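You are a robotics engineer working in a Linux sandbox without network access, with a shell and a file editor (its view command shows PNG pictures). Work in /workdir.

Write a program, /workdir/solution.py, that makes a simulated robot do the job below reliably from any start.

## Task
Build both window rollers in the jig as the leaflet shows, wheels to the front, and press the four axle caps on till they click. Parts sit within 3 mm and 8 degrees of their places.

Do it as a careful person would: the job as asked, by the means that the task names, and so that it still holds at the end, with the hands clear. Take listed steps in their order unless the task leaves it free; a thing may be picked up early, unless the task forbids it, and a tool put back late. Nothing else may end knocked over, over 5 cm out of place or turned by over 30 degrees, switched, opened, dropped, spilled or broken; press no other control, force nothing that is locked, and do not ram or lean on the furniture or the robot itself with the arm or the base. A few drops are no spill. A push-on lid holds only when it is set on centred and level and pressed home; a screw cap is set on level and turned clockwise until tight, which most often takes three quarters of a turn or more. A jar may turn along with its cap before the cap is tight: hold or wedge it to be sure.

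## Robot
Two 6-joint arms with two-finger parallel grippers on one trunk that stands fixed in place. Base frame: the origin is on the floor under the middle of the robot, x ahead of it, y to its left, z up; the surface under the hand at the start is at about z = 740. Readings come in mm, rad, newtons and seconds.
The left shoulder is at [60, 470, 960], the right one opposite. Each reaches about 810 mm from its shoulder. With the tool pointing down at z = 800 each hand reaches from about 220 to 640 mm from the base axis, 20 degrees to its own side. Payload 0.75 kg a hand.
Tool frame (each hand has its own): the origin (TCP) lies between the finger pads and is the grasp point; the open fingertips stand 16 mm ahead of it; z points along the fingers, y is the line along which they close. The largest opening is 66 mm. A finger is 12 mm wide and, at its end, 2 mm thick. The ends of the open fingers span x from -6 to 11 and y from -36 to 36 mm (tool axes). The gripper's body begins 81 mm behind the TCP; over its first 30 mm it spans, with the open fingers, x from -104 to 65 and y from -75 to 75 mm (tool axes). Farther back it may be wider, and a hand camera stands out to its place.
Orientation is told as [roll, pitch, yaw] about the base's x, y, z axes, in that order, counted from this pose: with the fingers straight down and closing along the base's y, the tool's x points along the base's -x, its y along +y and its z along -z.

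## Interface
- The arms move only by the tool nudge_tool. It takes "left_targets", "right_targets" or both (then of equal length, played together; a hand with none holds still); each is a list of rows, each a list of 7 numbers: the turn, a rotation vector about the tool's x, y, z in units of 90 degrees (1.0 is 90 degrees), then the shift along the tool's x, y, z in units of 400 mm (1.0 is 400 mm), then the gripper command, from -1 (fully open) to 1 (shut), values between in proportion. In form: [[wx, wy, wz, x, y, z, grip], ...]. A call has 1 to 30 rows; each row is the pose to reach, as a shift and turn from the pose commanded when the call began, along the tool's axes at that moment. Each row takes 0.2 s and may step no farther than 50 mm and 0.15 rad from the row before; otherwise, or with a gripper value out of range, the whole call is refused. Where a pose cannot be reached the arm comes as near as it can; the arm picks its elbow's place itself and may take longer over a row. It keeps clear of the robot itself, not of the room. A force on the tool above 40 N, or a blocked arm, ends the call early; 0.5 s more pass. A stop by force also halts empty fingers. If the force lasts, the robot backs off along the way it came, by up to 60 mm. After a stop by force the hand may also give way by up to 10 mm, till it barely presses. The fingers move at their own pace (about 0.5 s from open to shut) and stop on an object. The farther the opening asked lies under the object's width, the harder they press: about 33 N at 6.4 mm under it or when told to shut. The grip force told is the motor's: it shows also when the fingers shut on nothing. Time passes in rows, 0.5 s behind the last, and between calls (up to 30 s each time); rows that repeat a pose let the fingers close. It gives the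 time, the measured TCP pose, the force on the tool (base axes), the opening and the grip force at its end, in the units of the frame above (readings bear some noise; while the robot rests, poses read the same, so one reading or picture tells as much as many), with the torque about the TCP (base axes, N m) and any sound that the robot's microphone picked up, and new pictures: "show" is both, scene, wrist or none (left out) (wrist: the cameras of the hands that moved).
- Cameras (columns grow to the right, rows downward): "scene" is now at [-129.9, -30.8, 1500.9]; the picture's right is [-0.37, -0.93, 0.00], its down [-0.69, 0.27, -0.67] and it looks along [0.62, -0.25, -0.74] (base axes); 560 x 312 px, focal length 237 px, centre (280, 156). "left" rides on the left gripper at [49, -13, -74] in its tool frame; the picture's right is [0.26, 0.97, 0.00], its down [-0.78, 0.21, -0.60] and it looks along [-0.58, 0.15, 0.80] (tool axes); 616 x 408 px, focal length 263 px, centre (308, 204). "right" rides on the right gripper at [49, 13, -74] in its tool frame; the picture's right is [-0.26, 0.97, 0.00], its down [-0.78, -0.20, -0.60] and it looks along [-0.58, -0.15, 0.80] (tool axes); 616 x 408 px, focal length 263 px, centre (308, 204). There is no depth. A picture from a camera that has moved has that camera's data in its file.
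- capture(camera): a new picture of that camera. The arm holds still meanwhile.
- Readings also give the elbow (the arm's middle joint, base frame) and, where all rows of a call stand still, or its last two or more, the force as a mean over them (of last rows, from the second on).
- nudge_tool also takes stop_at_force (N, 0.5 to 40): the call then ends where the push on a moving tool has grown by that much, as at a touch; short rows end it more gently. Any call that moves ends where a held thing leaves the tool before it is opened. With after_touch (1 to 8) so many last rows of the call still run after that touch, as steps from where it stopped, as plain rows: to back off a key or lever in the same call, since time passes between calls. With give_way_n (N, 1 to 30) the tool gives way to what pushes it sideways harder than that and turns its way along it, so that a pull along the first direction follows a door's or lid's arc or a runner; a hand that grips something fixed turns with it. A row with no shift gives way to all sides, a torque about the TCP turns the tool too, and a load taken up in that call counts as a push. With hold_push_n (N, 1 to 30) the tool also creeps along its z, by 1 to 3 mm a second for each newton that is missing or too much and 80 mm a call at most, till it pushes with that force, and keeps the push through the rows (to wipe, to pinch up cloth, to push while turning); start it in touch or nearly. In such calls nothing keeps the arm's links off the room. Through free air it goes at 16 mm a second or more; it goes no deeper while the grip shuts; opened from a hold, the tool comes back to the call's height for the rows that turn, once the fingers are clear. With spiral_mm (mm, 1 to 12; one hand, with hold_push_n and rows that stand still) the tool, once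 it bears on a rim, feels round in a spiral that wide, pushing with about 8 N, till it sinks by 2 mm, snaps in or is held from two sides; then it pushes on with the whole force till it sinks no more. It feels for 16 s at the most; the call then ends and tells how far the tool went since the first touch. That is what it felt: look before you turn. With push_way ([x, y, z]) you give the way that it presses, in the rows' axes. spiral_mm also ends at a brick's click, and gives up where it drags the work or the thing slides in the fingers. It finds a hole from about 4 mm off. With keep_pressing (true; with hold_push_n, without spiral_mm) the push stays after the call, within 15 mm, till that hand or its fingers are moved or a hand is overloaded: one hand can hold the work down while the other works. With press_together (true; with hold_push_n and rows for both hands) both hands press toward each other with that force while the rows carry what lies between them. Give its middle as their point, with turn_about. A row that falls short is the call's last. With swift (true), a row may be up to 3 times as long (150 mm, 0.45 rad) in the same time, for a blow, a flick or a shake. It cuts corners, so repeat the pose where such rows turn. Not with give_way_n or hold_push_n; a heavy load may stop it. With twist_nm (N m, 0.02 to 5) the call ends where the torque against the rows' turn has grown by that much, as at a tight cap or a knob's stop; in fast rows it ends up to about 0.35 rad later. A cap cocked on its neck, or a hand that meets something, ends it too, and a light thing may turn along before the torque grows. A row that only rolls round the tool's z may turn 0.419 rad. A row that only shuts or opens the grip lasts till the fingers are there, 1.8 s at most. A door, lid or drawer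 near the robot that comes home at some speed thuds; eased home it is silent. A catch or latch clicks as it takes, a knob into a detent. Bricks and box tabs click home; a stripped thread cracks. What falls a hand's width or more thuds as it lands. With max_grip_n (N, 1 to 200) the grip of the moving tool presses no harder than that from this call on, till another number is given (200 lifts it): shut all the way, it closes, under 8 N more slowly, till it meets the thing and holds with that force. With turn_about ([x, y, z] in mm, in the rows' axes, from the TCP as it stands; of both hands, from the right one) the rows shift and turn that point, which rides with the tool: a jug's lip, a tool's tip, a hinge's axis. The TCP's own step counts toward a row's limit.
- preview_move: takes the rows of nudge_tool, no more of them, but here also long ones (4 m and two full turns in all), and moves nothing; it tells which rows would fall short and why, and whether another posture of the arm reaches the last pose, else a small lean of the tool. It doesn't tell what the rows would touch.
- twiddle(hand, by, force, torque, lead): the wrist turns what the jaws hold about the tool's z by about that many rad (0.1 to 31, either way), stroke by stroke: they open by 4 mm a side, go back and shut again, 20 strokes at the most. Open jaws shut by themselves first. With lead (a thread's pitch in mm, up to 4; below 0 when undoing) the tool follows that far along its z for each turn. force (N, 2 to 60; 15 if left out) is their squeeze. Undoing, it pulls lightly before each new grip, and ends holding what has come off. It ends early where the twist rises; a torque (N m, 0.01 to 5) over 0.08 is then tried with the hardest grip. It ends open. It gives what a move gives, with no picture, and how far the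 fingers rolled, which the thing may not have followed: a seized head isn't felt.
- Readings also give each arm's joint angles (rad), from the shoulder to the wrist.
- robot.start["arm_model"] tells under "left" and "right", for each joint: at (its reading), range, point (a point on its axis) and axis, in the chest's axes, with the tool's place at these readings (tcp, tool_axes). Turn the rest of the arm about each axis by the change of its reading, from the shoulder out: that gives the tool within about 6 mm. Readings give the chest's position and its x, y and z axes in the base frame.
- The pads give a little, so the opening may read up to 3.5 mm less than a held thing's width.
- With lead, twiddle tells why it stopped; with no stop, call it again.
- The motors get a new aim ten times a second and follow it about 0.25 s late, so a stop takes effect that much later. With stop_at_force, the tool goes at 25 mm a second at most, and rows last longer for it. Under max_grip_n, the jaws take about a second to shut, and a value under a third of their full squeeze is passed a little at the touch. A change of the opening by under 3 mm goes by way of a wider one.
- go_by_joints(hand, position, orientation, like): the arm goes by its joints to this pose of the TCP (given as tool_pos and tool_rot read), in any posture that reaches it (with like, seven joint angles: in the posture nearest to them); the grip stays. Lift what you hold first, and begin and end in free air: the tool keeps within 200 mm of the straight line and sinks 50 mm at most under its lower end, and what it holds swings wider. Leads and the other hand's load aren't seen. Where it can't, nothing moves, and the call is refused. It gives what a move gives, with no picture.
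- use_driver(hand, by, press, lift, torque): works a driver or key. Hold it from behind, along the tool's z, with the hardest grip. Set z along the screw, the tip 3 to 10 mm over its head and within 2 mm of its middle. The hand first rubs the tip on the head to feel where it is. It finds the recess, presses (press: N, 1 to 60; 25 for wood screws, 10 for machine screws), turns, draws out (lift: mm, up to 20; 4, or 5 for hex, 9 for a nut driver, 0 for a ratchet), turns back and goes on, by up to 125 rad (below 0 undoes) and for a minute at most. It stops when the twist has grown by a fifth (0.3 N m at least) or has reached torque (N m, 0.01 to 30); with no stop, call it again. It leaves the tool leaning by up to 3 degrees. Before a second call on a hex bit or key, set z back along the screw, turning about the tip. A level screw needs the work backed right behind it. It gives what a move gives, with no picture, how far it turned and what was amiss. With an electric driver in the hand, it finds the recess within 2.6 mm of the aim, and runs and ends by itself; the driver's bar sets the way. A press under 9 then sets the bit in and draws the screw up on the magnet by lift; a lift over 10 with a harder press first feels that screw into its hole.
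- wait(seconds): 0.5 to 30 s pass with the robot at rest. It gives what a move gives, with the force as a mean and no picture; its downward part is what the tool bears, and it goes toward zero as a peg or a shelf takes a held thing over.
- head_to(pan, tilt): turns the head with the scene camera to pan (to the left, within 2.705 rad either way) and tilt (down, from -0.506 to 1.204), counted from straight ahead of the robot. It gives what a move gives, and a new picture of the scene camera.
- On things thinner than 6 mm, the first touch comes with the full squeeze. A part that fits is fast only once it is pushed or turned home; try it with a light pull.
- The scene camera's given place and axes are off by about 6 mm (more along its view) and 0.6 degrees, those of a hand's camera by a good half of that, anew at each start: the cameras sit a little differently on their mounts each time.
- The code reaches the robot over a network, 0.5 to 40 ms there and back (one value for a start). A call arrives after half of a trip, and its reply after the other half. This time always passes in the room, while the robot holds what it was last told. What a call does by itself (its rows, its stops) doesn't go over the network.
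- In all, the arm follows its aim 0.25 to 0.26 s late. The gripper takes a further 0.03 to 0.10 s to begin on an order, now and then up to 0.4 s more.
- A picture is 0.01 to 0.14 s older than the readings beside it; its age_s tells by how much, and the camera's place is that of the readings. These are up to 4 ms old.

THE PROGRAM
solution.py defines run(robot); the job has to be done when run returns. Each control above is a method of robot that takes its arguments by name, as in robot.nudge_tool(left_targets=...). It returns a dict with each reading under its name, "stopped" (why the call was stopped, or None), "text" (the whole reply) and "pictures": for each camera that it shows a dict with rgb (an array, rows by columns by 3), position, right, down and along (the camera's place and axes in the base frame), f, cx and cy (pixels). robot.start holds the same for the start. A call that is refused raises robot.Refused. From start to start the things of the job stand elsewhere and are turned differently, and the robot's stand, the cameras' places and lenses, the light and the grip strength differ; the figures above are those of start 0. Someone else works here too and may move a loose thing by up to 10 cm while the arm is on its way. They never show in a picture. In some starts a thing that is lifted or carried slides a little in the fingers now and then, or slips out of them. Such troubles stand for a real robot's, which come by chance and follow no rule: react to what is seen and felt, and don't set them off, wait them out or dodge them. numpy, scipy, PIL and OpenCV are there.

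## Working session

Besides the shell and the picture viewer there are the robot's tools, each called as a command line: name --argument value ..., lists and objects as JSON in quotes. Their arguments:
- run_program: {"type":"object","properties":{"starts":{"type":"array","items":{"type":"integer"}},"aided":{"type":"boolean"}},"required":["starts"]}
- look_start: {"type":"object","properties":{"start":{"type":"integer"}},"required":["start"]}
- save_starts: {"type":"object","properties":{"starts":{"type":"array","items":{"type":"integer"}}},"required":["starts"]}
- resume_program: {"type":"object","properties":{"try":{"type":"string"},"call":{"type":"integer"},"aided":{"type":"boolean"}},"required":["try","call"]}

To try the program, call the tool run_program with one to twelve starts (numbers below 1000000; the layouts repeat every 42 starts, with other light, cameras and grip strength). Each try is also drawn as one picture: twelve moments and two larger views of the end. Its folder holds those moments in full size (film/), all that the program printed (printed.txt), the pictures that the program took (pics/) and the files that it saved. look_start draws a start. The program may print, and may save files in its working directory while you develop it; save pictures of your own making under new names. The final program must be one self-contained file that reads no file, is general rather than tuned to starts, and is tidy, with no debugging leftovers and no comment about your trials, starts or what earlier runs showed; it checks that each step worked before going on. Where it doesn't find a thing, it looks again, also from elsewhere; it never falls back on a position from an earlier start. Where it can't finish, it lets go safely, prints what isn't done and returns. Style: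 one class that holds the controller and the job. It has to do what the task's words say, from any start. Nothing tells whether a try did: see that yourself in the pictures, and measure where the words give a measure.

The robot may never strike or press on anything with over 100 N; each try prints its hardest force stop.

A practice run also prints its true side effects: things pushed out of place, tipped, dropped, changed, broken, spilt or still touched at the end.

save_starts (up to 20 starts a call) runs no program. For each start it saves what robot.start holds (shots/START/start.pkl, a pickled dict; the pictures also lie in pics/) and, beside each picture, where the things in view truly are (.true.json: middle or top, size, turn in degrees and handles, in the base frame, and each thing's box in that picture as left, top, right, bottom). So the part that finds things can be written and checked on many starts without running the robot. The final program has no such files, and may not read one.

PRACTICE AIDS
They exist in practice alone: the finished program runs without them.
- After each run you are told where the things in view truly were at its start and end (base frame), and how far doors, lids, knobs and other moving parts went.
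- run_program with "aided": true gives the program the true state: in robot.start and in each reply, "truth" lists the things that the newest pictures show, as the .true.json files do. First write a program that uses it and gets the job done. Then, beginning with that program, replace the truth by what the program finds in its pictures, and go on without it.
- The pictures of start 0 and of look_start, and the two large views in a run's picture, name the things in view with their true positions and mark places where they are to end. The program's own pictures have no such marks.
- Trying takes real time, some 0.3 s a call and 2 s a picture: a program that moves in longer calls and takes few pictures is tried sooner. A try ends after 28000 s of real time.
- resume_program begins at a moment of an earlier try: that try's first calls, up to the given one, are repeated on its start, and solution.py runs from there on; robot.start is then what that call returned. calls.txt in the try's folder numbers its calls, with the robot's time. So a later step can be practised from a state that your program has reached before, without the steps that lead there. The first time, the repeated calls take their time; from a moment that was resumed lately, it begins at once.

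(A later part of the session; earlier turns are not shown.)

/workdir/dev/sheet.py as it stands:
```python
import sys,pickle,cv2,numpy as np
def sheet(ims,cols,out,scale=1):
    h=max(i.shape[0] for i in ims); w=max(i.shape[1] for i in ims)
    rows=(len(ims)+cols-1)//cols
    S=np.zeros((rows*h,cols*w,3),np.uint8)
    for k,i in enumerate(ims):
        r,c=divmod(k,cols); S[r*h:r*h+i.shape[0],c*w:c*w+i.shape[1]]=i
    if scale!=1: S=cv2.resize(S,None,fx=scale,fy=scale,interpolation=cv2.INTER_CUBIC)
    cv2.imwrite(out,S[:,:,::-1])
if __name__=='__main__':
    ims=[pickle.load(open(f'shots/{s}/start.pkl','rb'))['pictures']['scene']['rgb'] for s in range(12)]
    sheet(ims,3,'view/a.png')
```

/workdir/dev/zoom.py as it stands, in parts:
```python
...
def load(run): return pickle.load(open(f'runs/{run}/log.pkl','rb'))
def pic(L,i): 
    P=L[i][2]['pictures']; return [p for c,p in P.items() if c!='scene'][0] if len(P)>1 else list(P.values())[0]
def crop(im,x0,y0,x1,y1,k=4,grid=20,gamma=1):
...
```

```bash
cd /workdir && ls -la . dev runs view | head -120 && cat dev/kin.py dev/base1.py
```

```text
.:
total 40
drwxr-xr-x  8 agent agent 4096 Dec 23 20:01 .
drwxr-xr-x 22 root  root  4096 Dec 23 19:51 ..
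drwxr-xr-x  2 agent agent 4096 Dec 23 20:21 dev
drwxr-xr-x  2 agent agent 4096 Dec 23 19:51 pics
drwxr-xr-x  7 agent agent 4096 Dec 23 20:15 runs
drwxr-xr-x 46 agent agent 4096 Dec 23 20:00 shots
-rw-r--r--  1 agent agent 4280 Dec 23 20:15 solution.py
drwxr-xr-x  3 agent agent 4096 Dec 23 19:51 start0
drwxr-xr-x  2 agent agent 4096 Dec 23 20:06 view

dev:
total 82696
drwxr-xr-x 2 agent agent     4096 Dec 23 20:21 .
drwxr-xr-x 8 agent agent     4096 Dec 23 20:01 ..
-rw-r--r-- 1 agent agent   107527 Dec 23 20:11 all.pkl
-rw-r--r-- 1 agent agent 84457962 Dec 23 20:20 b.pkl
-rw-r--r-- 1 agent agent     6571 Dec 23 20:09 ba.py
-rw-r--r-- 1 agent agent     1496 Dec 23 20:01 base0.py
-rw-r--r-- 1 agent agent     2040 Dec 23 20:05 base1.py
-rw-r--r-- 1 agent agent     1242 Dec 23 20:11 c0.pkl
-rw-r--r-- 1 agent agent     1521 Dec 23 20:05 kin.py
-rw-r--r-- 1 agent agent      734 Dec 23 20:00 lay.py
-rw-r--r-- 1 agent agent     1209 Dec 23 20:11 lay2.py
-rw-r--r-- 1 agent agent     7965 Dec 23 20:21 mount.pkl
-rw-r--r-- 1 agent agent      427 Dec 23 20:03 ortho.py
-rw-r--r-- 1 agent agent     3698 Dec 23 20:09 shape0.py
-rw-r--r-- 1 agent agent      590 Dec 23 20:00 sheet.py
-rw-r--r-- 1 agent agent     1165 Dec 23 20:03 t1.py
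-rw-r--r-- 1 agent agent      349 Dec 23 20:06 t2.py
-rw-r--r-- 1 agent agent     2309 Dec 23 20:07 t3.py
-rw-r--r-- 1 agent agent     1167 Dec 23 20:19 t4.py
-rw-r--r-- 1 agent agent      534 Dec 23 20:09 t5.py
-rw-r--r-- 1 agent agent     8558 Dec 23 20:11 t6.py
-rw-r--r-- 1 agent agent      167 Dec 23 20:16 t7.py
-rw-r--r-- 1 agent agent     1068 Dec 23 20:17 t8.py
-rw-r--r-- 1 agent agent     3903 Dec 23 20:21 t9.py
-rw-r--r-- 1 agent agent      835 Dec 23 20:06 zoom.py

runs:
total 28
drwxr-xr-x 7 agent agent 4096 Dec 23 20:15 .
drwxr-xr-x 8 agent agent 4096 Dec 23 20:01 ..
drwxr-xr-x 3 agent agent 4096 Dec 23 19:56 002_start1
drwxr-xr-x 4 agent agent 4096 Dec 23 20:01 005_start0
drwxr-xr-x 4 agent agent 4096 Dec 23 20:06 006_start6
drwxr-xr-x 4 agent agent 4096 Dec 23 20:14 007_start0
drwxr-xr-x 4 agent agent 4096 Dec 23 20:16 008_start0

view:
total 2992
drwxr-xr-x 2 agent agent    4096 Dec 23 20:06 .
drwxr-xr-x 8 agent agent    4096 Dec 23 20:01 ..
-rw-r--r-- 1 agent agent 1555079 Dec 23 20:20 a.png
-rw-r--r-- 1 agent agent 1497227 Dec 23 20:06 b.png
import numpy as np
from scipy.spatial.transform import Rotation as Rot
R0=np.diag([-1.,1,-1])
def rpy(r,p,y): return Rot.from_euler('xyz',[r,p,y]).as_matrix()@R0
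def rv(v): return Rot.from_rotvec(v).as_matrix()
def lean(az,tilt,flip=True):
    """fingers lean toward azimuth az by tilt (deg); flip: camera on the upper side"""
    R=Rot.from_euler('yz',[-tilt,az],degrees=True).as_matrix()@R0
    return R@np.diag([-1.,-1,1]) if flip else R
class Kin:
    def __init__(s,m,chest):
        s.at=np.array(m['at']); s.P=np.array(m['point'])+chest; s.A=np.array(m['axis']); s.rng=np.array(m['range'])
        s.tcp=np.array(m['tcp'])+chest; s.R=Rot.from_matrix(np.array(m['tool_axes']).T).as_matrix()
        s.J=[0,1,3,4,5,6]
    def fk(s,q,jac=False):
        R=np.eye(3); t=np.zeros(3); P=[];A=[]
        for j in s.J:
            a=R@s.A[j]; a/=np.linalg.norm(a); p=R@s.P[j]+t; P.append(p);A.append(a)
            Q=rv(a*(q[j]-s.at[j])); R=Q@R; t=Q@(t-p)+p
        p=R@s.tcp+t; Rt=R@s.R
        if not jac: return p,Rt
        A=np.array(A);P=np.array(P)
        return p,Rt,np.vstack([np.cross(A,p-P).T,A.T]),P
    def ik(s,p,R,q0):
        q=np.array(q0,float)
        for i in range(60):
            pc,Rc,J,_=s.fk(q,True); e=np.r_[p-pc,200*Rot.from_matrix(R@Rc.T).as_rotvec()]
            if np.linalg.norm(e)<0.02: return q,True
            J=J.copy();J[3:]*=200
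            d=np.linalg.solve(J.T@J+25*np.eye(6),J.T@e); d*=min(1,0.4/np.abs(d).max())
            q[s.J]+=d; q[3]=max(q[3],0.23)
        return q,False
import pickle,time
class B:
    def __init__(s,robot):
        s.r=robot; s.last=robot.start; s.log=[('start',{},robot.start)]
        s.cmd={h:s.pose(h) for h in('left','right')}
        s.g={'left':-1,'right':-1}
        s.k={h:Kin(robot.start['arm_model'][h],np.array(robot.start['chest position'])) for h in s.g}
    def call(s,name,**k):
        o=getattr(s.r,name)(**k); s.log.append((name,k,o))
        if 'left_tool_pos' in o: s.last=o
        return o
    def pose(s,h): return np.array(s.last[h+'_tool_pos'],float),rpy(*s.last[h+'_tool_rot'])
    def q(s,h): return np.array(s.last[h+'_joint angles'])
    def rep(s,h,o):
        p,R=s.cmd[h]; pm,Rm=s.pose(h)
        extra=[l for l in o['text'].split('\n') if 'reach' in l or 'sound' in l or 'stop' in l]
        print(len(s.log)-1,h,'cmd',p.round(1),'err',(pm-p).round(1),np.degrees(Rot.from_matrix(Rm@R.T).as_rotvec()).round(2),'F',o[h+'_contact_force'],'w',o[h+'_grip_width'],'t',o['clock'],o['stopped'],s.q(h)[[0,1,3,4,5,6]].round(2),extra)
    def move(s,h,p,R=None,g=None,step=30,rstep=0.13,hold=0,**k):
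        p0,Ra=s.cmd[h]; p=np.array(p,float); R=Ra if R is None else R
        if g is not None: s.g[h]=g
        w=Rot.from_matrix(Ra.T@R).as_rotvec(); d=Ra.T@(p-p0)
        n=int(max(1,np.ceil(np.linalg.norm(d)/step),np.ceil(np.linalg.norm(w)/rstep)))
        rows=[[*(w*i/n/(np.pi/2)),*(d*i/n/400),s.g[h]] for i in list(range(1,n+1))+[n]*hold]
        rows=[[float(v) for v in r] for r in rows]
        o=s.call('nudge_tool',**{h+'_targets':rows},**k)
        s.cmd[h]=(p,R); s.rep(h,o)
        return o
    def joints(s,h,p,R,sign=None):
        q0=s.q(h); q0[4]=0
        if sign is not None: q0[6]=sign*2.5
        q,ok=s.k[h].ik(np.array(p,float),R,q0)
        print('ik',q.round(2),ok)
        o=s.call('go_by_joints',hand=h,position=[float(v) for v in p],orientation=[float(v) for v in Rot.from_matrix(R@R0).as_euler('xyz')],like=[float(v) for v in q])
        s.cmd[h]=(np.array(p,float),R); s.rep(h,o)
    def save(s): pickle.dump(s.log,open('log.pkl','wb'))
```

```bash
cd /workdir && cat dev/shape0.py dev/ba.py dev/zoom.py dev/t9.py
```

```text
import numpy as np, cv2
from scipy.spatial.transform import Rotation as Rot
def rv(v): return Rot.from_rotvec(v).as_matrix()
class Shape:
    def __init__(s): s.boxes=[]; s.cyls=[]; s.lines=[]; s.circles=[]; s.sil=[]
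    def box(s,x0,x1,y0,y1,z0,z1,edges='tbv'):
        s.boxes.append(((x0,y0,z0),(x1,y1,z1)))
        c=[(x0,y0),(x1,y0),(x1,y1),(x0,y1)]
        for i in range(4):
            a,b=c[i],c[(i+1)%4]
            if 't' in edges: s.lines.append(((*a,z1),(*b,z1)))
            if 'b' in edges: s.lines.append(((*a,z0),(*b,z0)))
            if 'v' in edges: s.lines.append(((*a,z0),(*a,z1)))
    def cyl(s,x,y,r,z0,z1,edges='tbv'):
        s.cyls.append((x,y,r,z0,z1))
        if 't' in edges: s.circles.append((x,y,r,z1))
        if 'b' in edges: s.circles.append((x,y,r,z0))
        if 'v' in edges: s.sil.append((x,y,r,z0,z1))
    def samples(s,eye,counts=None,step=1.5):
        P=[];T=[];I=[];cn=[]
        lines=list(s.lines)
        for x,y,r,z0,z1 in s.sil:
            d=eye[:2]-(x,y); a=np.arctan2(d[1],d[0]); b=np.arccos(min(1,r/max(np.hypot(*d),1e-6)))
            for t in (a+b,a-b): lines.append(((x+r*np.cos(t),y+r*np.sin(t),z0),(x+r*np.cos(t),y+r*np.sin(t),z1)))
        for k,(a,b) in enumerate(lines):
            a=np.array(a,float);b=np.array(b,float);l=np.linalg.norm(b-a); n=counts[k] if counts else max(1,int(l/step)); cn.append(n)
            P.append(a+(b-a)*((np.arange(n)+.5)/n)[:,None]); T.append(np.tile((b-a)/max(l,1e-6),(n,1))); I.append(np.full(n,k))
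        for k,(x,y,r,z) in enumerate(s.circles,len(lines)):
            n=counts[k] if counts else max(12,int(2*np.pi*r/step)); cn.append(n); t=np.arange(n)*2*np.pi/n
            P.append(np.c_[x+r*np.cos(t),y+r*np.sin(t),np.full(n,z)]); T.append(np.c_[-np.sin(t),np.cos(t),0*t]); I.append(np.full(n,k))
        return np.vstack(P),np.vstack(T),np.concatenate(I),cn
    def hides(s,eye,P,m=0.12):
        D=P-eye; D[np.abs(D)<1e-9]=1e-9; hid=np.zeros(len(P),bool)
        for lo,hi in s.boxes:
            a=(np.array(lo)+m-eye)/D; b=(np.array(hi)-m-eye)/D
            t0=np.minimum(a,b).max(1); t1=np.maximum(a,b).min(1); hid|=(t0<t1)&(t0<1)&(t1>0)
        for x,y,r,z0,z1 in s.cyls:
            e=eye[:2]-(x,y); A=(D[:,:2]**2).sum(1); B=D[:,:2]@e; q=B*B-A*(e@e-(r-m)**2); w=np.sqrt(np.maximum(q,0))
            a=(z0+m-eye[2])/D[:,2]; b=(z1-m-eye[2])/D[:,2]
            t0=np.maximum((-B-w)/A,np.minimum(a,b)); t1=np.minimum((-B+w)/A,np.maximum(a,b)); hid|=(q>0)&(t0<t1)&(t0<1)&(t1>0)
        return hid
def proj(R,t,P,f=262.7):
    c=(P-t)@R; return f*c[:,:2]/c[:,2:]+[307.5,203.5]
def fmask(im):
    g=cv2.GaussianBlur(im,(0,0),1).astype(float); d=((g.max(2)<85)&(g[...,0]-g[...,2]<22)).astype(np.uint8)
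    d=cv2.morphologyEx(d,cv2.MORPH_OPEN,np.ones((5,5)))
    n,l,st,_=cv2.connectedComponentsWithStats(d); m=np.isin(l,[i for i in range(1,n) if st[i,4]>6000])
    return cv2.dilate(m.astype(np.uint8),np.ones((9,9)))>0
def search(img,uv,nrm,ids,r):
    o=np.arange(-r-1,r+1.01,0.25); pts=uv[:,None]+nrm[:,None]*o[None,:,None]
    pr=cv2.remap(img,pts[...,0].astype(np.float32),pts[...,1].astype(np.float32),cv2.INTER_CUBIC)
    g=pr[:,4:]-pr[:,:-4]; o=o[2:-2]
    acc=g.copy(); w=np.ones(len(g))
    for k in (1,2):
        same=ids[k:]==ids[:-k]; acc[k:]+=g[:-k]*same[:,None,None]; acc[:-k]+=g[k:]*same[:,None,None]; w[k:]+=same; w[:-k]+=same
    g=np.linalg.norm(acc,axis=2)/w[:,None]
    pk=np.zeros_like(g); pk[:,1:-1]=np.where((g[:,1:-1]>=g[:,2:])&(g[:,1:-1]>g[:,:-2]),g[:,1:-1],0)
    j=(pk*np.exp(-0.5*(o/(0.7*r))**2)).argmax(1); i=np.arange(len(g)); j=np.clip(j,1,len(o)-2)
    a,b,c=g[i,j-1],g[i,j],g[i,j+1]
    return o[j]+np.clip(0.125*(a-c)/np.minimum(a-2*b+c,-1e-6),-.25,.25),pk[i,j]
from zoom import *
from shape0 import *
from scipy.optimize import least_squares
from scipy.sparse import lil_matrix
def jig(D):
    s=Shape(); h=D['jh']; s.box(-D['jx'],D['jx'],-D['jy'],D['jy'],0,h,'tv')
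    for i in (1,-1):
        for j in (1,-1): s.cyl(i*D['sx'],j*D['sy'],D['sr'],h,h+D['sh'],'t')
    for c in (D['rowB'],D['rowF']):
        for i in (1,-1):
            a,b,e=c+i*D['ri'],c+i*D['rt'],c+i*D['ro']; z=h+(D['rhB'] if i>0 else D['rhF']); l=D['rl']
            s.box(min(b,e),max(b,e),-l,l,h,z,'t'); s.lines+=[((a,-l,h),(a,l,h)),((e,-l,h),(e,l,h))]
            a,b,e=i*D['ei'],i*D['et'],i*D['eo']; z=h+D['eh']; l=D['el']
            s.box(c-l,c+l,min(b,e),max(b,e),h,z,'t'); s.lines+=[((c-l,a,h),(c+l,a,h)),((c-l,e,h),(c+l,e,h))]
    return s
def housing(D):
    s=Shape(); L=56;W=15
    s.box(-L+D['he'],L-D['he'],-W,W,0,D['hf'],''); s.lines+=[((-L,-W,0),(L,-W,0)),((-L+D['he'],-W,D['hf']),(L-D['he'],-W,D['hf'])),((-L,W,0),(L,W,0))]
    s.box(-L+D['he'],L-D['he'],W-D['hw'],W,0,D['hh'],'t'); s.lines+=[((-L+D['he'],W-D['hw'],D['hf']),(L-D['he'],W-D['hw'],D['hf']))]
    for i in (1,-1):
        s.box(min(i*L,i*(L-D['he'])),max(i*L,i*(L-D['he'])),-W,W,0,D['hh2'],'tv'); s.lines+=[((i*L,-W,0),(i*L,W,0)),((i*(L-D['he']),-W,D['hf']),(i*(L-D['he']),W,D['hf']))]
        s.cyl(i*D['ax'],D['ay'],D['ar'],D['hf'],D['ah'],'tv'); s.cyl(i*D['px'],D['py'],D['pr'],D['hf'],D['ph'],'tv')
    return s
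def plate(D):
    s=Shape(); s.box(-56,56,-15,15,0,D['pt'],'t'); s.box(-D['tl'],D['tl'],D['ty']-D['tw'],D['ty']+D['tw'],D['pt'],D['th'])
    for i in (1,-1): s.circles.append((i*D['ox'],D['oy'],D['or'],D['pt']))
    return s
def spacer(D):
    s=Shape(); s.box(-D['kx'],D['kx'],-D['ky'],D['ky'],0,D['kh'])
    for i in (1,-1): s.circles.append((i*D['kp'],D['kq'],D['kr'],D['kh']))
    return s
def wheel(D):
    s=Shape(); s.cyl(0,0,D['wr'],0,D['wh'],'tb'); s.circles+=[(0,0,D['wb'],D['wh']),(0,0,D['wi'],D['wh'])]; return s
def cap(D):
    s=Shape(); s.cyl(0,0,D['cr'],0,D['cs'],'tbv'); s.cyl(0,0,D['ct'],D['cs'],12,'t'); return s
MK={'jig':jig,'roller housing':housing,'gold cover plate':plate,'red spacer':spacer,'nylon wheel':wheel,'black axle cap':cap}
D0=dict(jh=16,jx=67,jy=84,sx=58.5,sy=76,sr=4,sh=1,rowB=32,rowF=-30,ri=15.8,rt=17.3,ro=21,rhB=6,rhF=6,rl=46,ei=57,et=58.5,eo=65,eh=10,el=15,
 he=8,hf=2.5,hw=3,hh=13,hh2=13,ax=29,ay=-5,ar=3,ah=25.5,px=6,py=-2,pr=2,ph=10,pt=2,tl=12,ty=3,tw=1.5,th=18,ox=29,oy=-5,
 kx=12.5,ky=10.5,kh=10,kp=6,kq=0,kr=2.6,wr=14.8,wh=9.5,wb=6.5,wi=3.5,cr=7,cs=10.5,ct=5.5); D0['or']=3.7
def Rz(a): return rv([0,0,a])
class BA:
    def __init__(s,L,idx,D,jigpose,cam0={}):
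        s.D=dict(D); s.V=[]; s.O=[['jig',np.array(jigpose,float),None]]; seen=set()
        for l in L:
            for t in l[2].get('truth',[]):
                if t['name'] in MK and (t['name'],tuple(t['centre'])) not in seen:
                    seen.add((t['name'],tuple(t['centre']))); x=np.array([*t['centre'][:2],np.radians(t['yaw'])]); s.O.append([t['name'],x.copy(),x])
        for i in idx:
            p=pic(L,i); R=Rot.from_matrix(np.array([p['right'],p['down'],p['along']]).T).as_matrix()
            s.V.append(dict(i=i,rgb=p['rgb'],img=cv2.GaussianBlur(np.log(p['rgb'].astype(np.float32)+20),(0,0),0.5),mask=fmask(p['rgb']),R0=R,t0=np.array(p['position']),d=np.array(cam0.get(i,np.zeros(6)),float)))
    def cam(s,v,d=None):
        d=v['d'] if d is None else d; return rv(d[3:])@v['R0'],v['t0']+d[:3]
    def pts(s,v,o,S,d=None,x=None,counts=None):
        R,t=s.cam(v,d); x=o[1] if x is None else x; Ro=Rz(x[2]); to=np.array([x[0],x[1],740]); eye=Ro.T@(t-to)
        P,T,I,cn=S[o[0]].samples(eye,counts); return P,T,I,cn,eye,Ro.T@R
    def match(s,r):
        S={k:f(s.D) for k,f in MK.items()}; M=[]
        for vi,v in enumerate(s.V):
            for oi,o in enumerate(s.O):
                P,T,I,cn,eye,R=s.pts(v,o,S)
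                if np.linalg.norm(eye)>330 or ((P-eye)@R[:,2]).min()<20: continue
                uv=proj(R,eye,P); t=proj(R,eye,P+0.1*T)-uv; tn=np.linalg.norm(t,axis=1); t/=tn[:,None]; n=np.c_[-t[:,1],t[:,0]]
                ok=(uv>4).all(1)&(uv<[611,403]).all(1)&~S[o[0]].hides(eye,P)&(tn>0.03)
                ok[ok]=~v['mask'][uv[ok,1].round().astype(int),uv[ok,0].round().astype(int)]
                if ok.sum()<10: continue
                off,st=search(v['img'],uv[ok],n[ok],I[ok],r)
                M.append(dict(v=vi,o=oi,ok=ok,cn=cn,n=n[ok],uv=uv[ok],tgt=uv[ok]+n[ok]*off[:,None],w=np.sqrt(np.clip((st-0.015)/0.12,0,1)),I=I[ok]))
        return M
    def step(s,r,free,c=0.5):
        M=s.match(r); nv,no=len(s.V),len(s.O); N=6*nv+3*no+len(free); H=np.zeros((N,N)); g=np.zeros(N)
        S={k:f(s.D) for k,f in MK.items()}
        SD=[{k:f({**s.D,q:s.D[q]+0.01}) for k,f in MK.items()} for q in free]
        tot=[]
        for m in M:
            v,o=s.V[m['v']],s.O[m['o']]
            def f(S=S,d=None,x=None):
                P,T,I,cn,eye,R=s.pts(v,o,S,d,x,m['cn']); return ((proj(R,eye,P[m['ok']])-m['tgt'])*m['n']).sum(1)
            r0=f(); cols=[];J=[]
            for k in range(6): e=np.eye(6)[k]*(1e-2 if k<3 else 1e-4); J.append((f(d=v['d']+e)-r0)/e[k]); cols.append(6*m['v']+k)
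            for k in range(3): e=np.eye(3)[k]*(1e-2 if k<2 else 1e-4); J.append((f(x=o[1]+e)-r0)/e[k]); cols.append(6*nv+3*m['o']+k)
            for k,q in enumerate(free):
                a,b=SD[k][o[0]],S[o[0]]
                if (a.lines,a.circles,a.sil)!=(b.lines,b.circles,b.sil): J.append((f(SD[k])-r0)/0.01); cols.append(6*nv+3*no+k)
            J=np.array(J).T; w=m['w']**2/(1+(r0/c)**2)*0.3; H[np.ix_(cols,cols)]+=J.T@(J*w[:,None]); g[cols]+=J.T@(w*r0); tot.append(r0[m['w']>.5])
        pw=np.zeros(N); px=np.zeros(N)
        for i,v in enumerate(s.V): pw[6*i:6*i+6]=[1/64]*3+[1/.05**2]*3; px[6*i:6*i+6]=v['d']
        for i,o in enumerate(s.O):
            k=6*nv+3*i
            if o[2] is not None: pw[k:k+3]=[10,10,1/.005**2]; px[k:k+3]=o[1]-o[2]
            else: pw[k:k+3]=1e-3
        pw[6*nv+3*no:]=1.
        d=-np.linalg.solve(H+np.diag(pw),g+pw*px)*1.3
        for i,v in enumerate(s.V): v['d']+=d[6*i:6*i+6]
        for i,o in enumerate(s.O): o[1]+=d[6*nv+3*i:6*nv+3*i+3]
        for k,q in enumerate(free): s.D[q]+=d[6*nv+3*no+k]
        return np.median(np.abs(np.concatenate(tot)))
    def draw(s,i,box,k=3):
        M=s.match(2); vi=[v['i'] for v in s.V].index(i); im=crop(s.V[vi]['rgb'],*box,k,grid=0,gamma=.8)
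        for m in M:
            if m['v']==vi:
                for u in (m['uv']+.5-box[:2])*k-.5: cv2.circle(im,tuple(np.round(u).astype(int)),1,(0,255,0),-1)
        return im
import pickle,sys,cv2,numpy as np
from sheet import sheet
def load(run): return pickle.load(open(f'runs/{run}/log.pkl','rb'))
def pic(L,i): 
    P=L[i][2]['pictures']; return [p for c,p in P.items() if c!='scene'][0] if len(P)>1 else list(P.values())[0]
def crop(im,x0,y0,x1,y1,k=4,grid=20,gamma=1):
    c=im[y0:y1,x0:x1]
    if gamma!=1: c=(255*(c/255.)**gamma).astype(np.uint8)
    c=cv2.resize(c,None,fx=k,fy=k,interpolation=cv2.INTER_CUBIC)
    if grid:
        for x in range((x0//grid+1)*grid,x1,grid):
            cv2.line(c,(int((x-x0)*k),0),(int((x-x0)*k),8),(0,255,0)); cv2.putText(c,str(x),(int((x-x0)*k)-10,20),0,0.35,(0,255,0))
        for y in range((y0//grid+1)*grid,y1,grid):
            cv2.line(c,(0,int((y-y0)*k)),(8,int((y-y0)*k)),(0,255,0)); cv2.putText(c,str(y),(8,int((y-y0)*k)+4),0,0.35,(0,255,0))
    return c
from zoom import *
from shape0 import *
from kin import rpy
from scipy.optimize import least_squares
from scipy.sparse import lil_matrix
def nominal(d,h,p):
    R=rpy(*d[h+'_tool_rot']); return R.T@np.array([p['right'],p['down'],p['along']]).T,R.T@(p['position']-d[h+'_tool_pos'])
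G=[]
for s in range(44):
    d=pickle.load(open(f'shots/{s}/start.pkl','rb'))
    for h in ('left','right'): G.append(dict(h=h,key=(s,h),w=66,rgb=d['pictures'][h]['rgb'],N=nominal(d,h,d['pictures'][h])))
MN={h:(Rot.from_matrix([g['N'][0] for g in G if g['h']==h]).mean().as_matrix(),np.mean([g['N'][1] for g in G if g['h']==h],0)) for h in ('left','right')}
print(MN, np.std([g['N'][1] for g in G if g['h']=='left'],0))
L=load('007_start0')
for i in (73,74,75,76):
    for h in ('left','right'): G.append(dict(h=h,key=(0,h),w={73:66,74:49.5,75:33,76:16.5}[i]+(.4 if i in(74,76) else 0),rgb=L[i][2]['pictures'][h]['rgb']))
for g in G: g['img']=cv2.GaussianBlur(np.log(g['rgb'].astype(np.float32)+20),(0,0),.6)
keys=sorted({g['key'] for g in G})
# x: A(3) B(x,y) outerA(y) slopes: outer(x,y) lowinner(x,y)
F=np.array([7.5,0,16,-2.5,0,2,.33,.33,-.33,0])
def pts(F,g,side):
    A=F[:3]; B=np.array([F[3],F[4],F[2]]); Ao=np.array([F[0],F[5],F[2]])
    t1=np.arange(2,36,1.5)[:,None]; t2=np.arange(2,50,2)[:,None]; t3=np.linspace(.2,.85,6)[:,None]
    d1=np.array([F[6],F[7],-1]); d2=np.array([F[8],F[9],-1])
    P=[Ao+t1*d1,B+t2*d2,A+t3*(B-A)]; T=[np.tile(d,(len(p),1)) for d,p in zip((d1,d2,B-A),P)]; I=np.concatenate([np.full(len(p),k) for k,p in enumerate(P)])
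    P=np.vstack(P)+[0,g['w']/2,0]; return P*[1,side,1],np.vstack(T)*[1,side,1],I
def view(F,g,m):
    R,t=MN[g['h']]; R=rv(m[3:])@R; t=t+m[:3]; P,T,I=[np.concatenate(a) for a in zip(pts(F,g,1),pts(F,g,-1))]; I[len(I)//2:]+=3
    uv=proj(R,t,P); d=proj(R,t,P+.05*T)-uv; d/=np.linalg.norm(d,axis=1)[:,None]; return uv,np.c_[-d[:,1],d[:,0]],I
M={}
for g in G[:88]:
    gr=g['img'].mean(2); gx=cv2.Sobel(cv2.GaussianBlur(gr,(0,0),2),-1,1,0); gy=cv2.Sobel(cv2.GaussianBlur(gr,(0,0),2),-1,0,1); best=(-1,)
    for dz in range(-10,11,4):
        uv,n,I=view(F,g,np.r_[MN[g['h']][0][:,2]*dz,0,0,0]); sh=np.mgrid[-40:41:2,-40:41:2].reshape(2,-1).T
        q=np.clip((uv[None]+sh[:,None]).round().astype(int),0,[615,407]); sc=np.minimum(np.abs(gx[q[...,1],q[...,0]]*n[:,0]+gy[q[...,1],q[...,0]]*n[:,1]),.5).mean(1)
        if sc.max()>best[0]: best=(sc.max(),dz,sh[sc.argmax()])
    M[g['key']]=np.r_[MN[g['h']][0]@np.r_[-best[2]*95/263,best[1]],0,0,0]
x=np.r_[F,np.ravel([M[k] for k in keys])]; nf=len(F)
for r in (12,10,8,6,4,3,2,2):
    for g in G:
        m=x[nf+6*keys.index(g['key']):][:6]; uv,n,I=view(x[:nf],g,m); ok=(uv>4).all(1)&(uv<[611,403]).all(1)
        if g['w']<60: ok&=((I>=3)==(g['h']=='right'))|((I%3==0)&(np.arange(len(I))%(len(I)//2)<10))
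        off,st=search(g['img'],uv,n,I,r); g['t']=uv+n*off[:,None]; g['n']=n; g['wt']=ok*np.clip(st/.2,0,1)*(1 if g['w']>60 else 3)
    H=np.zeros((len(x),)*2); b=np.zeros(len(x)); rr=[]
    for g in G:
        k=nf+6*keys.index(g['key']); c=np.r_[np.arange(nf),k+np.arange(6)]; f=lambda y:((view(y[:nf],g,y[nf:])[0]-g['t'])*g['n']).sum(1)
        r0=f(x[c]); J=np.array([(f(x[c]+1e-4*e)-r0)/1e-4 for e in np.eye(len(c))]).T; w=g['wt']**2/(1+(r0/(r/4))**2); H[np.ix_(c,c)]+=J.T@(w[:,None]*J); b[c]+=J.T@(w*r0); rr.append(np.median(np.abs(r0[g['wt']>0])))
    pw=np.r_[np.full(nf,1e-2),np.tile([1/9]*3+[1/.005**2]*3,len(keys))]; x0=np.r_[F,np.zeros(len(x)-nf)]
    x-=np.linalg.solve(H+np.diag(pw),b+pw*(x-x0)); print(x[:nf].round(3),np.median(rr).round(2),np.max(rr).round(2))
m=x[nf:].reshape(-1,6); print('sd',m.std(0)*[1,1,1,57,57,57]); print('max',np.abs(m).max(0)*[1,1,1,57,57,57])
for h in ('left','right'): print(h,np.mean([v for k,v in zip(keys,m) if k[1]==h],0).round(3))
print({k:v.round(3) for k,v in zip(keys,m) if k[0] in (0,6)})
pickle.dump((MN,dict(zip(keys,m)),x[:nf]),open('dev/mount.pkl','wb'))
```

View /workdir/start0/pics/000_scene.png

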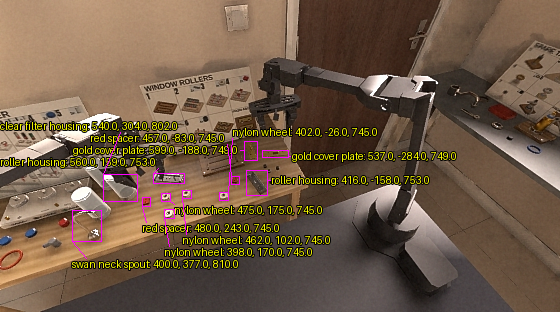

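```bash
cd /workdir && cat dev/sheet.py && cat > dev/v1.py <<'E'
from zoom import *
L=load('006_start6')
ims=[]
for i,l in enumerate(L):
    if l[2].get('pictures') and i>0: ims.append(pic(L,i)['rgb']); print(i,l[0],list(l[2]['pictures']))
import numpy as np
ims=ims[:6]
im=np.vstack([np.hstack(ims[i:i+2]) for i in range(0,6,2)])
cv2.imwrite('view/a.png',im[...,::-1])
E
python3 dev/v1.py; cat solution.py | tail -30; ls runs/006_start6 runs/006_start6/*/ | head -60
```

```text
import sys,pickle,cv2,numpy as np
def sheet(ims,cols,out,scale=1):
    h=max(i.shape[0] for i in ims); w=max(i.shape[1] for i in ims)
    rows=(len(ims)+cols-1)//cols
    S=np.zeros((rows*h,cols*w,3),np.uint8)
    for k,i in enumerate(ims):
        r,c=divmod(k,cols); S[r*h:r*h+i.shape[0],c*w:c*w+i.shape[1]]=i
    if scale!=1: S=cv2.resize(S,None,fx=scale,fy=scale,interpolation=cv2.INTER_CUBIC)
    cv2.imwrite(out,S[:,:,::-1])
if __name__=='__main__':
    ims=[pickle.load(open(f'shots/{s}/start.pkl','rb'))['pictures']['scene']['rgb'] for s in range(12)]
    sheet(ims,3,'view/a.png')
3 nudge_tool ['right']
4 nudge_tool ['right']
5 nudge_tool ['right']
6 nudge_tool ['right']
7 nudge_tool ['right']
8 nudge_tool ['right']
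9 nudge_tool ['right']
10 nudge_tool ['right']
11 nudge_tool ['right']
12 nudge_tool ['right']
13 nudge_tool ['right']
14 nudge_tool ['right']
15 nudge_tool ['right']
16 nudge_tool ['right']
17 nudge_tool ['right']
19 nudge_tool ['left']
20 nudge_tool ['left']
21 nudge_tool ['left']
22 nudge_tool ['left']
23 nudge_tool ['left']
24 nudge_tool ['left']
25 nudge_tool ['left']
26 capture ['right']
27 capture ['scene']
        n=int(max(1,np.ceil(np.linalg.norm(d)/step),np.ceil(np.linalg.norm(w)/rstep)))
        rows=[[*(w*i/n/(np.pi/2)),*(d*i/n/400),s.g[h]] for i in list(range(1,n+1))+[n]*hold]
        rows=[[float(v) for v in r] for r in rows]
        o=s.call('nudge_tool',**{h+'_targets':rows},**k)
        s.cmd[h]=(p,R); s.rep(h,o)
        return o
    def joints(s,h,p,R,sign=None):
        q0=s.q(h); q0[4]=0
        if sign is not None: q0[6]=sign*2.5
        q,ok=s.k[h].ik(np.array(p,float),R,q0)
        print('ik',q.round(2),ok)
        o=s.call('go_by_joints',hand=h,position=[float(v) for v in p],orientation=[float(v) for v in Rot.from_matrix(R@R0).as_euler('xyz')],like=[float(v) for v in q])
        s.cmd[h]=(np.array(p,float),R); s.rep(h,o)
    def save(s): pickle.dump(s.log,open('log.pkl','wb'))
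def run(robot):
  b=B(robot)
  try:
    b.move('left',[380,200,1080],rpy(0,0,0))
    def horiz(spin): return rv([0,0,np.radians(45)])@rv([np.radians(spin),0,0])@lean(0,90,False)
    b.joints('right',[440,-20,900],horiz(0),0)
    b.joints('left',[430,-10,1020],lean(-45,36),1)
    for spin in (0,90,180,-90):
        if spin==-90: b.move('right',[440,-20,900],horiz(90)); b.move('right',[440,-20,900],horiz(0))
        if spin==180: spin=165
        b.move('right',[440,-20,900],horiz(spin),hold=3,g=0)
        b.call('capture',camera='left')
    b.move('left',[380,-60,1060],lean(-45,36),hold=2,show='wrist')
    b.move('right',[440,-20,900],horiz(0),hold=3,g=0)
    b.call('capture',camera='left')
  finally: b.save()
runs/006_start6:
calls.txt
film
film.png
log.pkl
pics
printed.txt
solution.py

runs/006_start6/film/:
00_0s.png
01_6s.png
02_13s.png
03_18s.png
04_26s.png
05_31s.png
06_31s.png
07_38s.png
08_44s.png
09_50s.png
10_52s.png
11_52s.png

runs/006_start6/pics/:
000_left.json
000_left.png
000_right.json
000_right.png
000_scene.json
000_scene.png
003_right.json
003_right.png
005_right.json
005_right.png
006_right.json
006_right.png
007_right.json
007_right.png
008_right.json
008_right.png
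010_right.json
010_right.png
011_right.json
011_right.png
013_right.json
013_right.png
014_right.json
014_right.png
015_right.json
015_right.png
017_right.json
017_right.png
018_right.json
018_right.png
019_right.json
019_right.png
021_right.json
021_right.png
022_right.json
022_right.png
```

View /workdir/view/a.png

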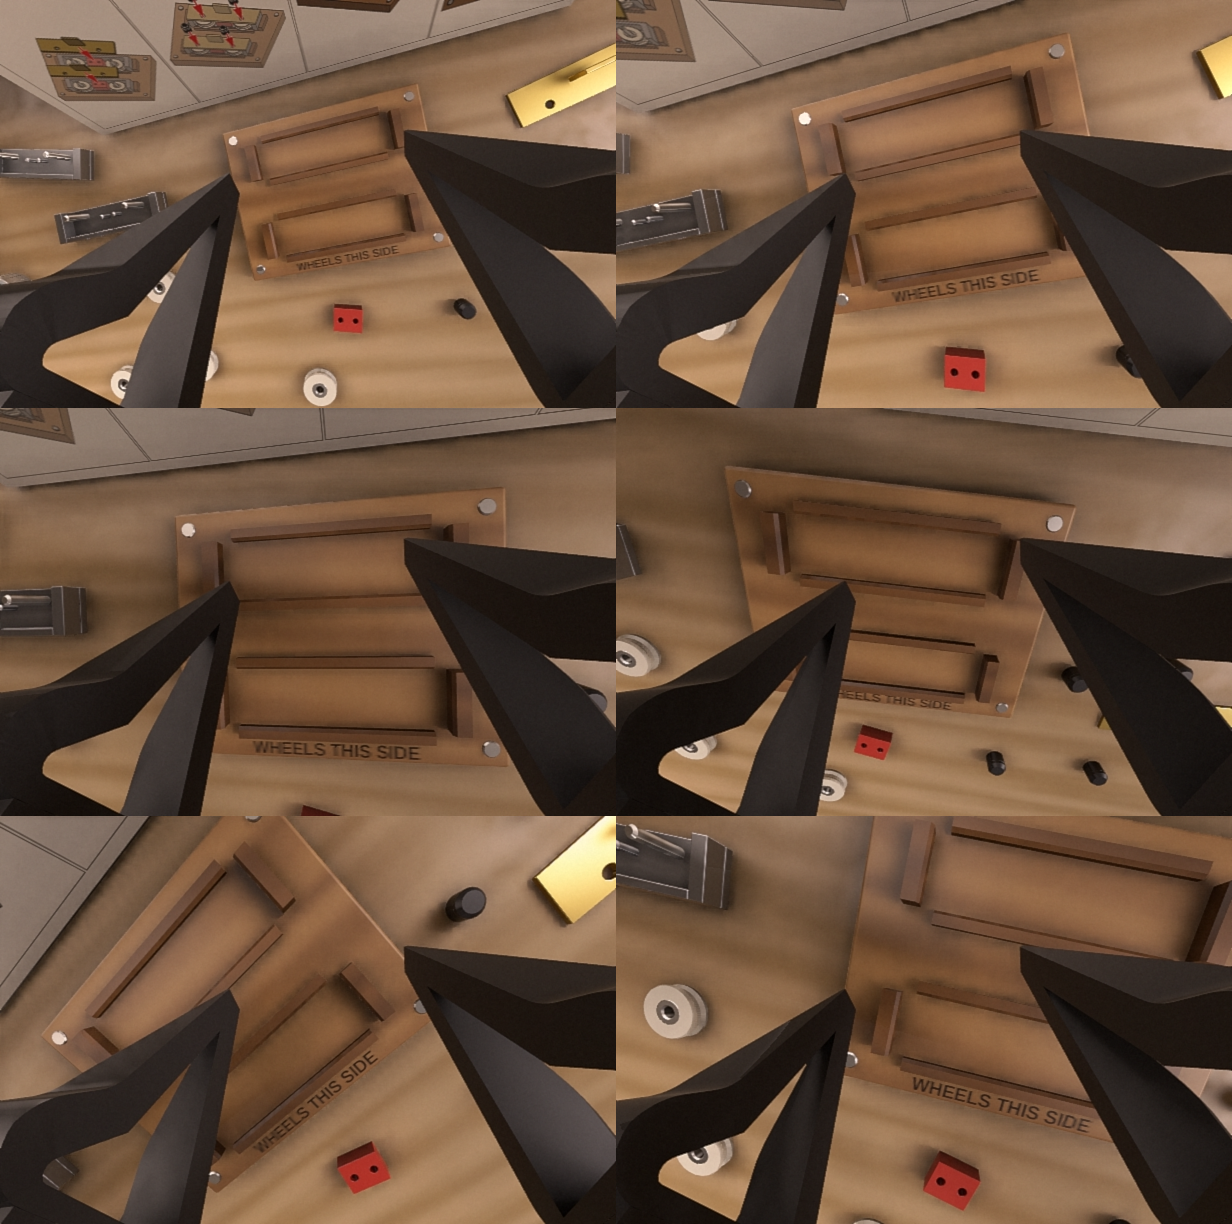

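```bash
cd /workdir && rm -f dev/b.pkl && cat > dev/v1.py <<'E'
from zoom import *
L=load('007_start0')
print(L[73][2]['text'])
ims=[]
for i in (73,75,76):
  for h in ('left','right'):
    ims.append(crop(L[i][2]['pictures'][h]['rgb'],170,110,470,270,2.5,gamma=.55) )
sheet(ims,2,'view/a.png')
zs=[]
for s in range(44):
    d=pickle.load(open(f'shots/{s}/start.pkl','rb'))
    import json
    t=json.load(open(f'shots/{s}/pics/000_scene.true.json'))
    t=t if isinstance(t,list) else t.get('things',t)
    zs.append(sorted({x['centre'][2] for x in t if x['name']=='nylon wheel'}))
print(zs)
E
python3 dev/v1.py
```

```text
clock: 84.1
left_tool_pos: [329.4, 331.9, 1049.5]
left_tool_rot: [-0.007, -0.002, 0.003]
left_contact_force: [0.3, -0.1, -0.7]
left_mean force: [0.17, 0.0, 0.1]
left_torque: [-0.01, -0.01, -0.01]
left_grip_width: 66.0
left_gripper_force: 0.1
left_joint angles: [0.469, -0.188, 0.0, 1.813, 0.007, 1.511, 0.471]
left_elbow: [62.2, 469.0, 1265.9]
right_tool_pos: [417.9, -203.1, 888.0]
right_tool_rot: [0.005, 0.148, -2.651]
right_contact_force: [3.4, 1.5, -0.7]
right_mean force: [3.86, 3.04, -1.36]
right_torque: [0.13, -0.07, -0.03]
right_grip_width: 66.0
right_gripper_force: 0.1
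right_joint angles: [0.654, 0.325, 0.0, 1.731, -0.037, 0.941, -2.958]
right_elbow: [181.1, -377.9, 1225.1]
left joints allow a turn about the tool's z of: [3.491, -2.443]
right joints allow a turn about the tool's z of: [5.934, 0.0]
chest position: [-0.2, -0.1, 960.1]
chest axes: [[1.0, 0.0, 0.0], [0.0, 1.0, 0.0], [0.0, 0.0, 1.0]]
head pan, tilt: [-0.38, 0.833]
[[745.0], [745.0], [745.0], [745.0], [745.0], [745.0], [745.0], [745.0], [745.0], [745.0], [745.0], [745.0], [745.0], [745.0], [745.0], [745.0], [745.0], [745.0], [745.0], [745.0], [745.0], [745.0], [745.0], [745.0], [745.0], [745.0], [745.0], [745.0], [745.0], [745.0], [745.0], [745.0], [745.0], [745.0], [745.0], [745.0], [745.0], [745.0], [745.0], [745.0], [745.0], [745.0], [745.0], [745.0]]
```

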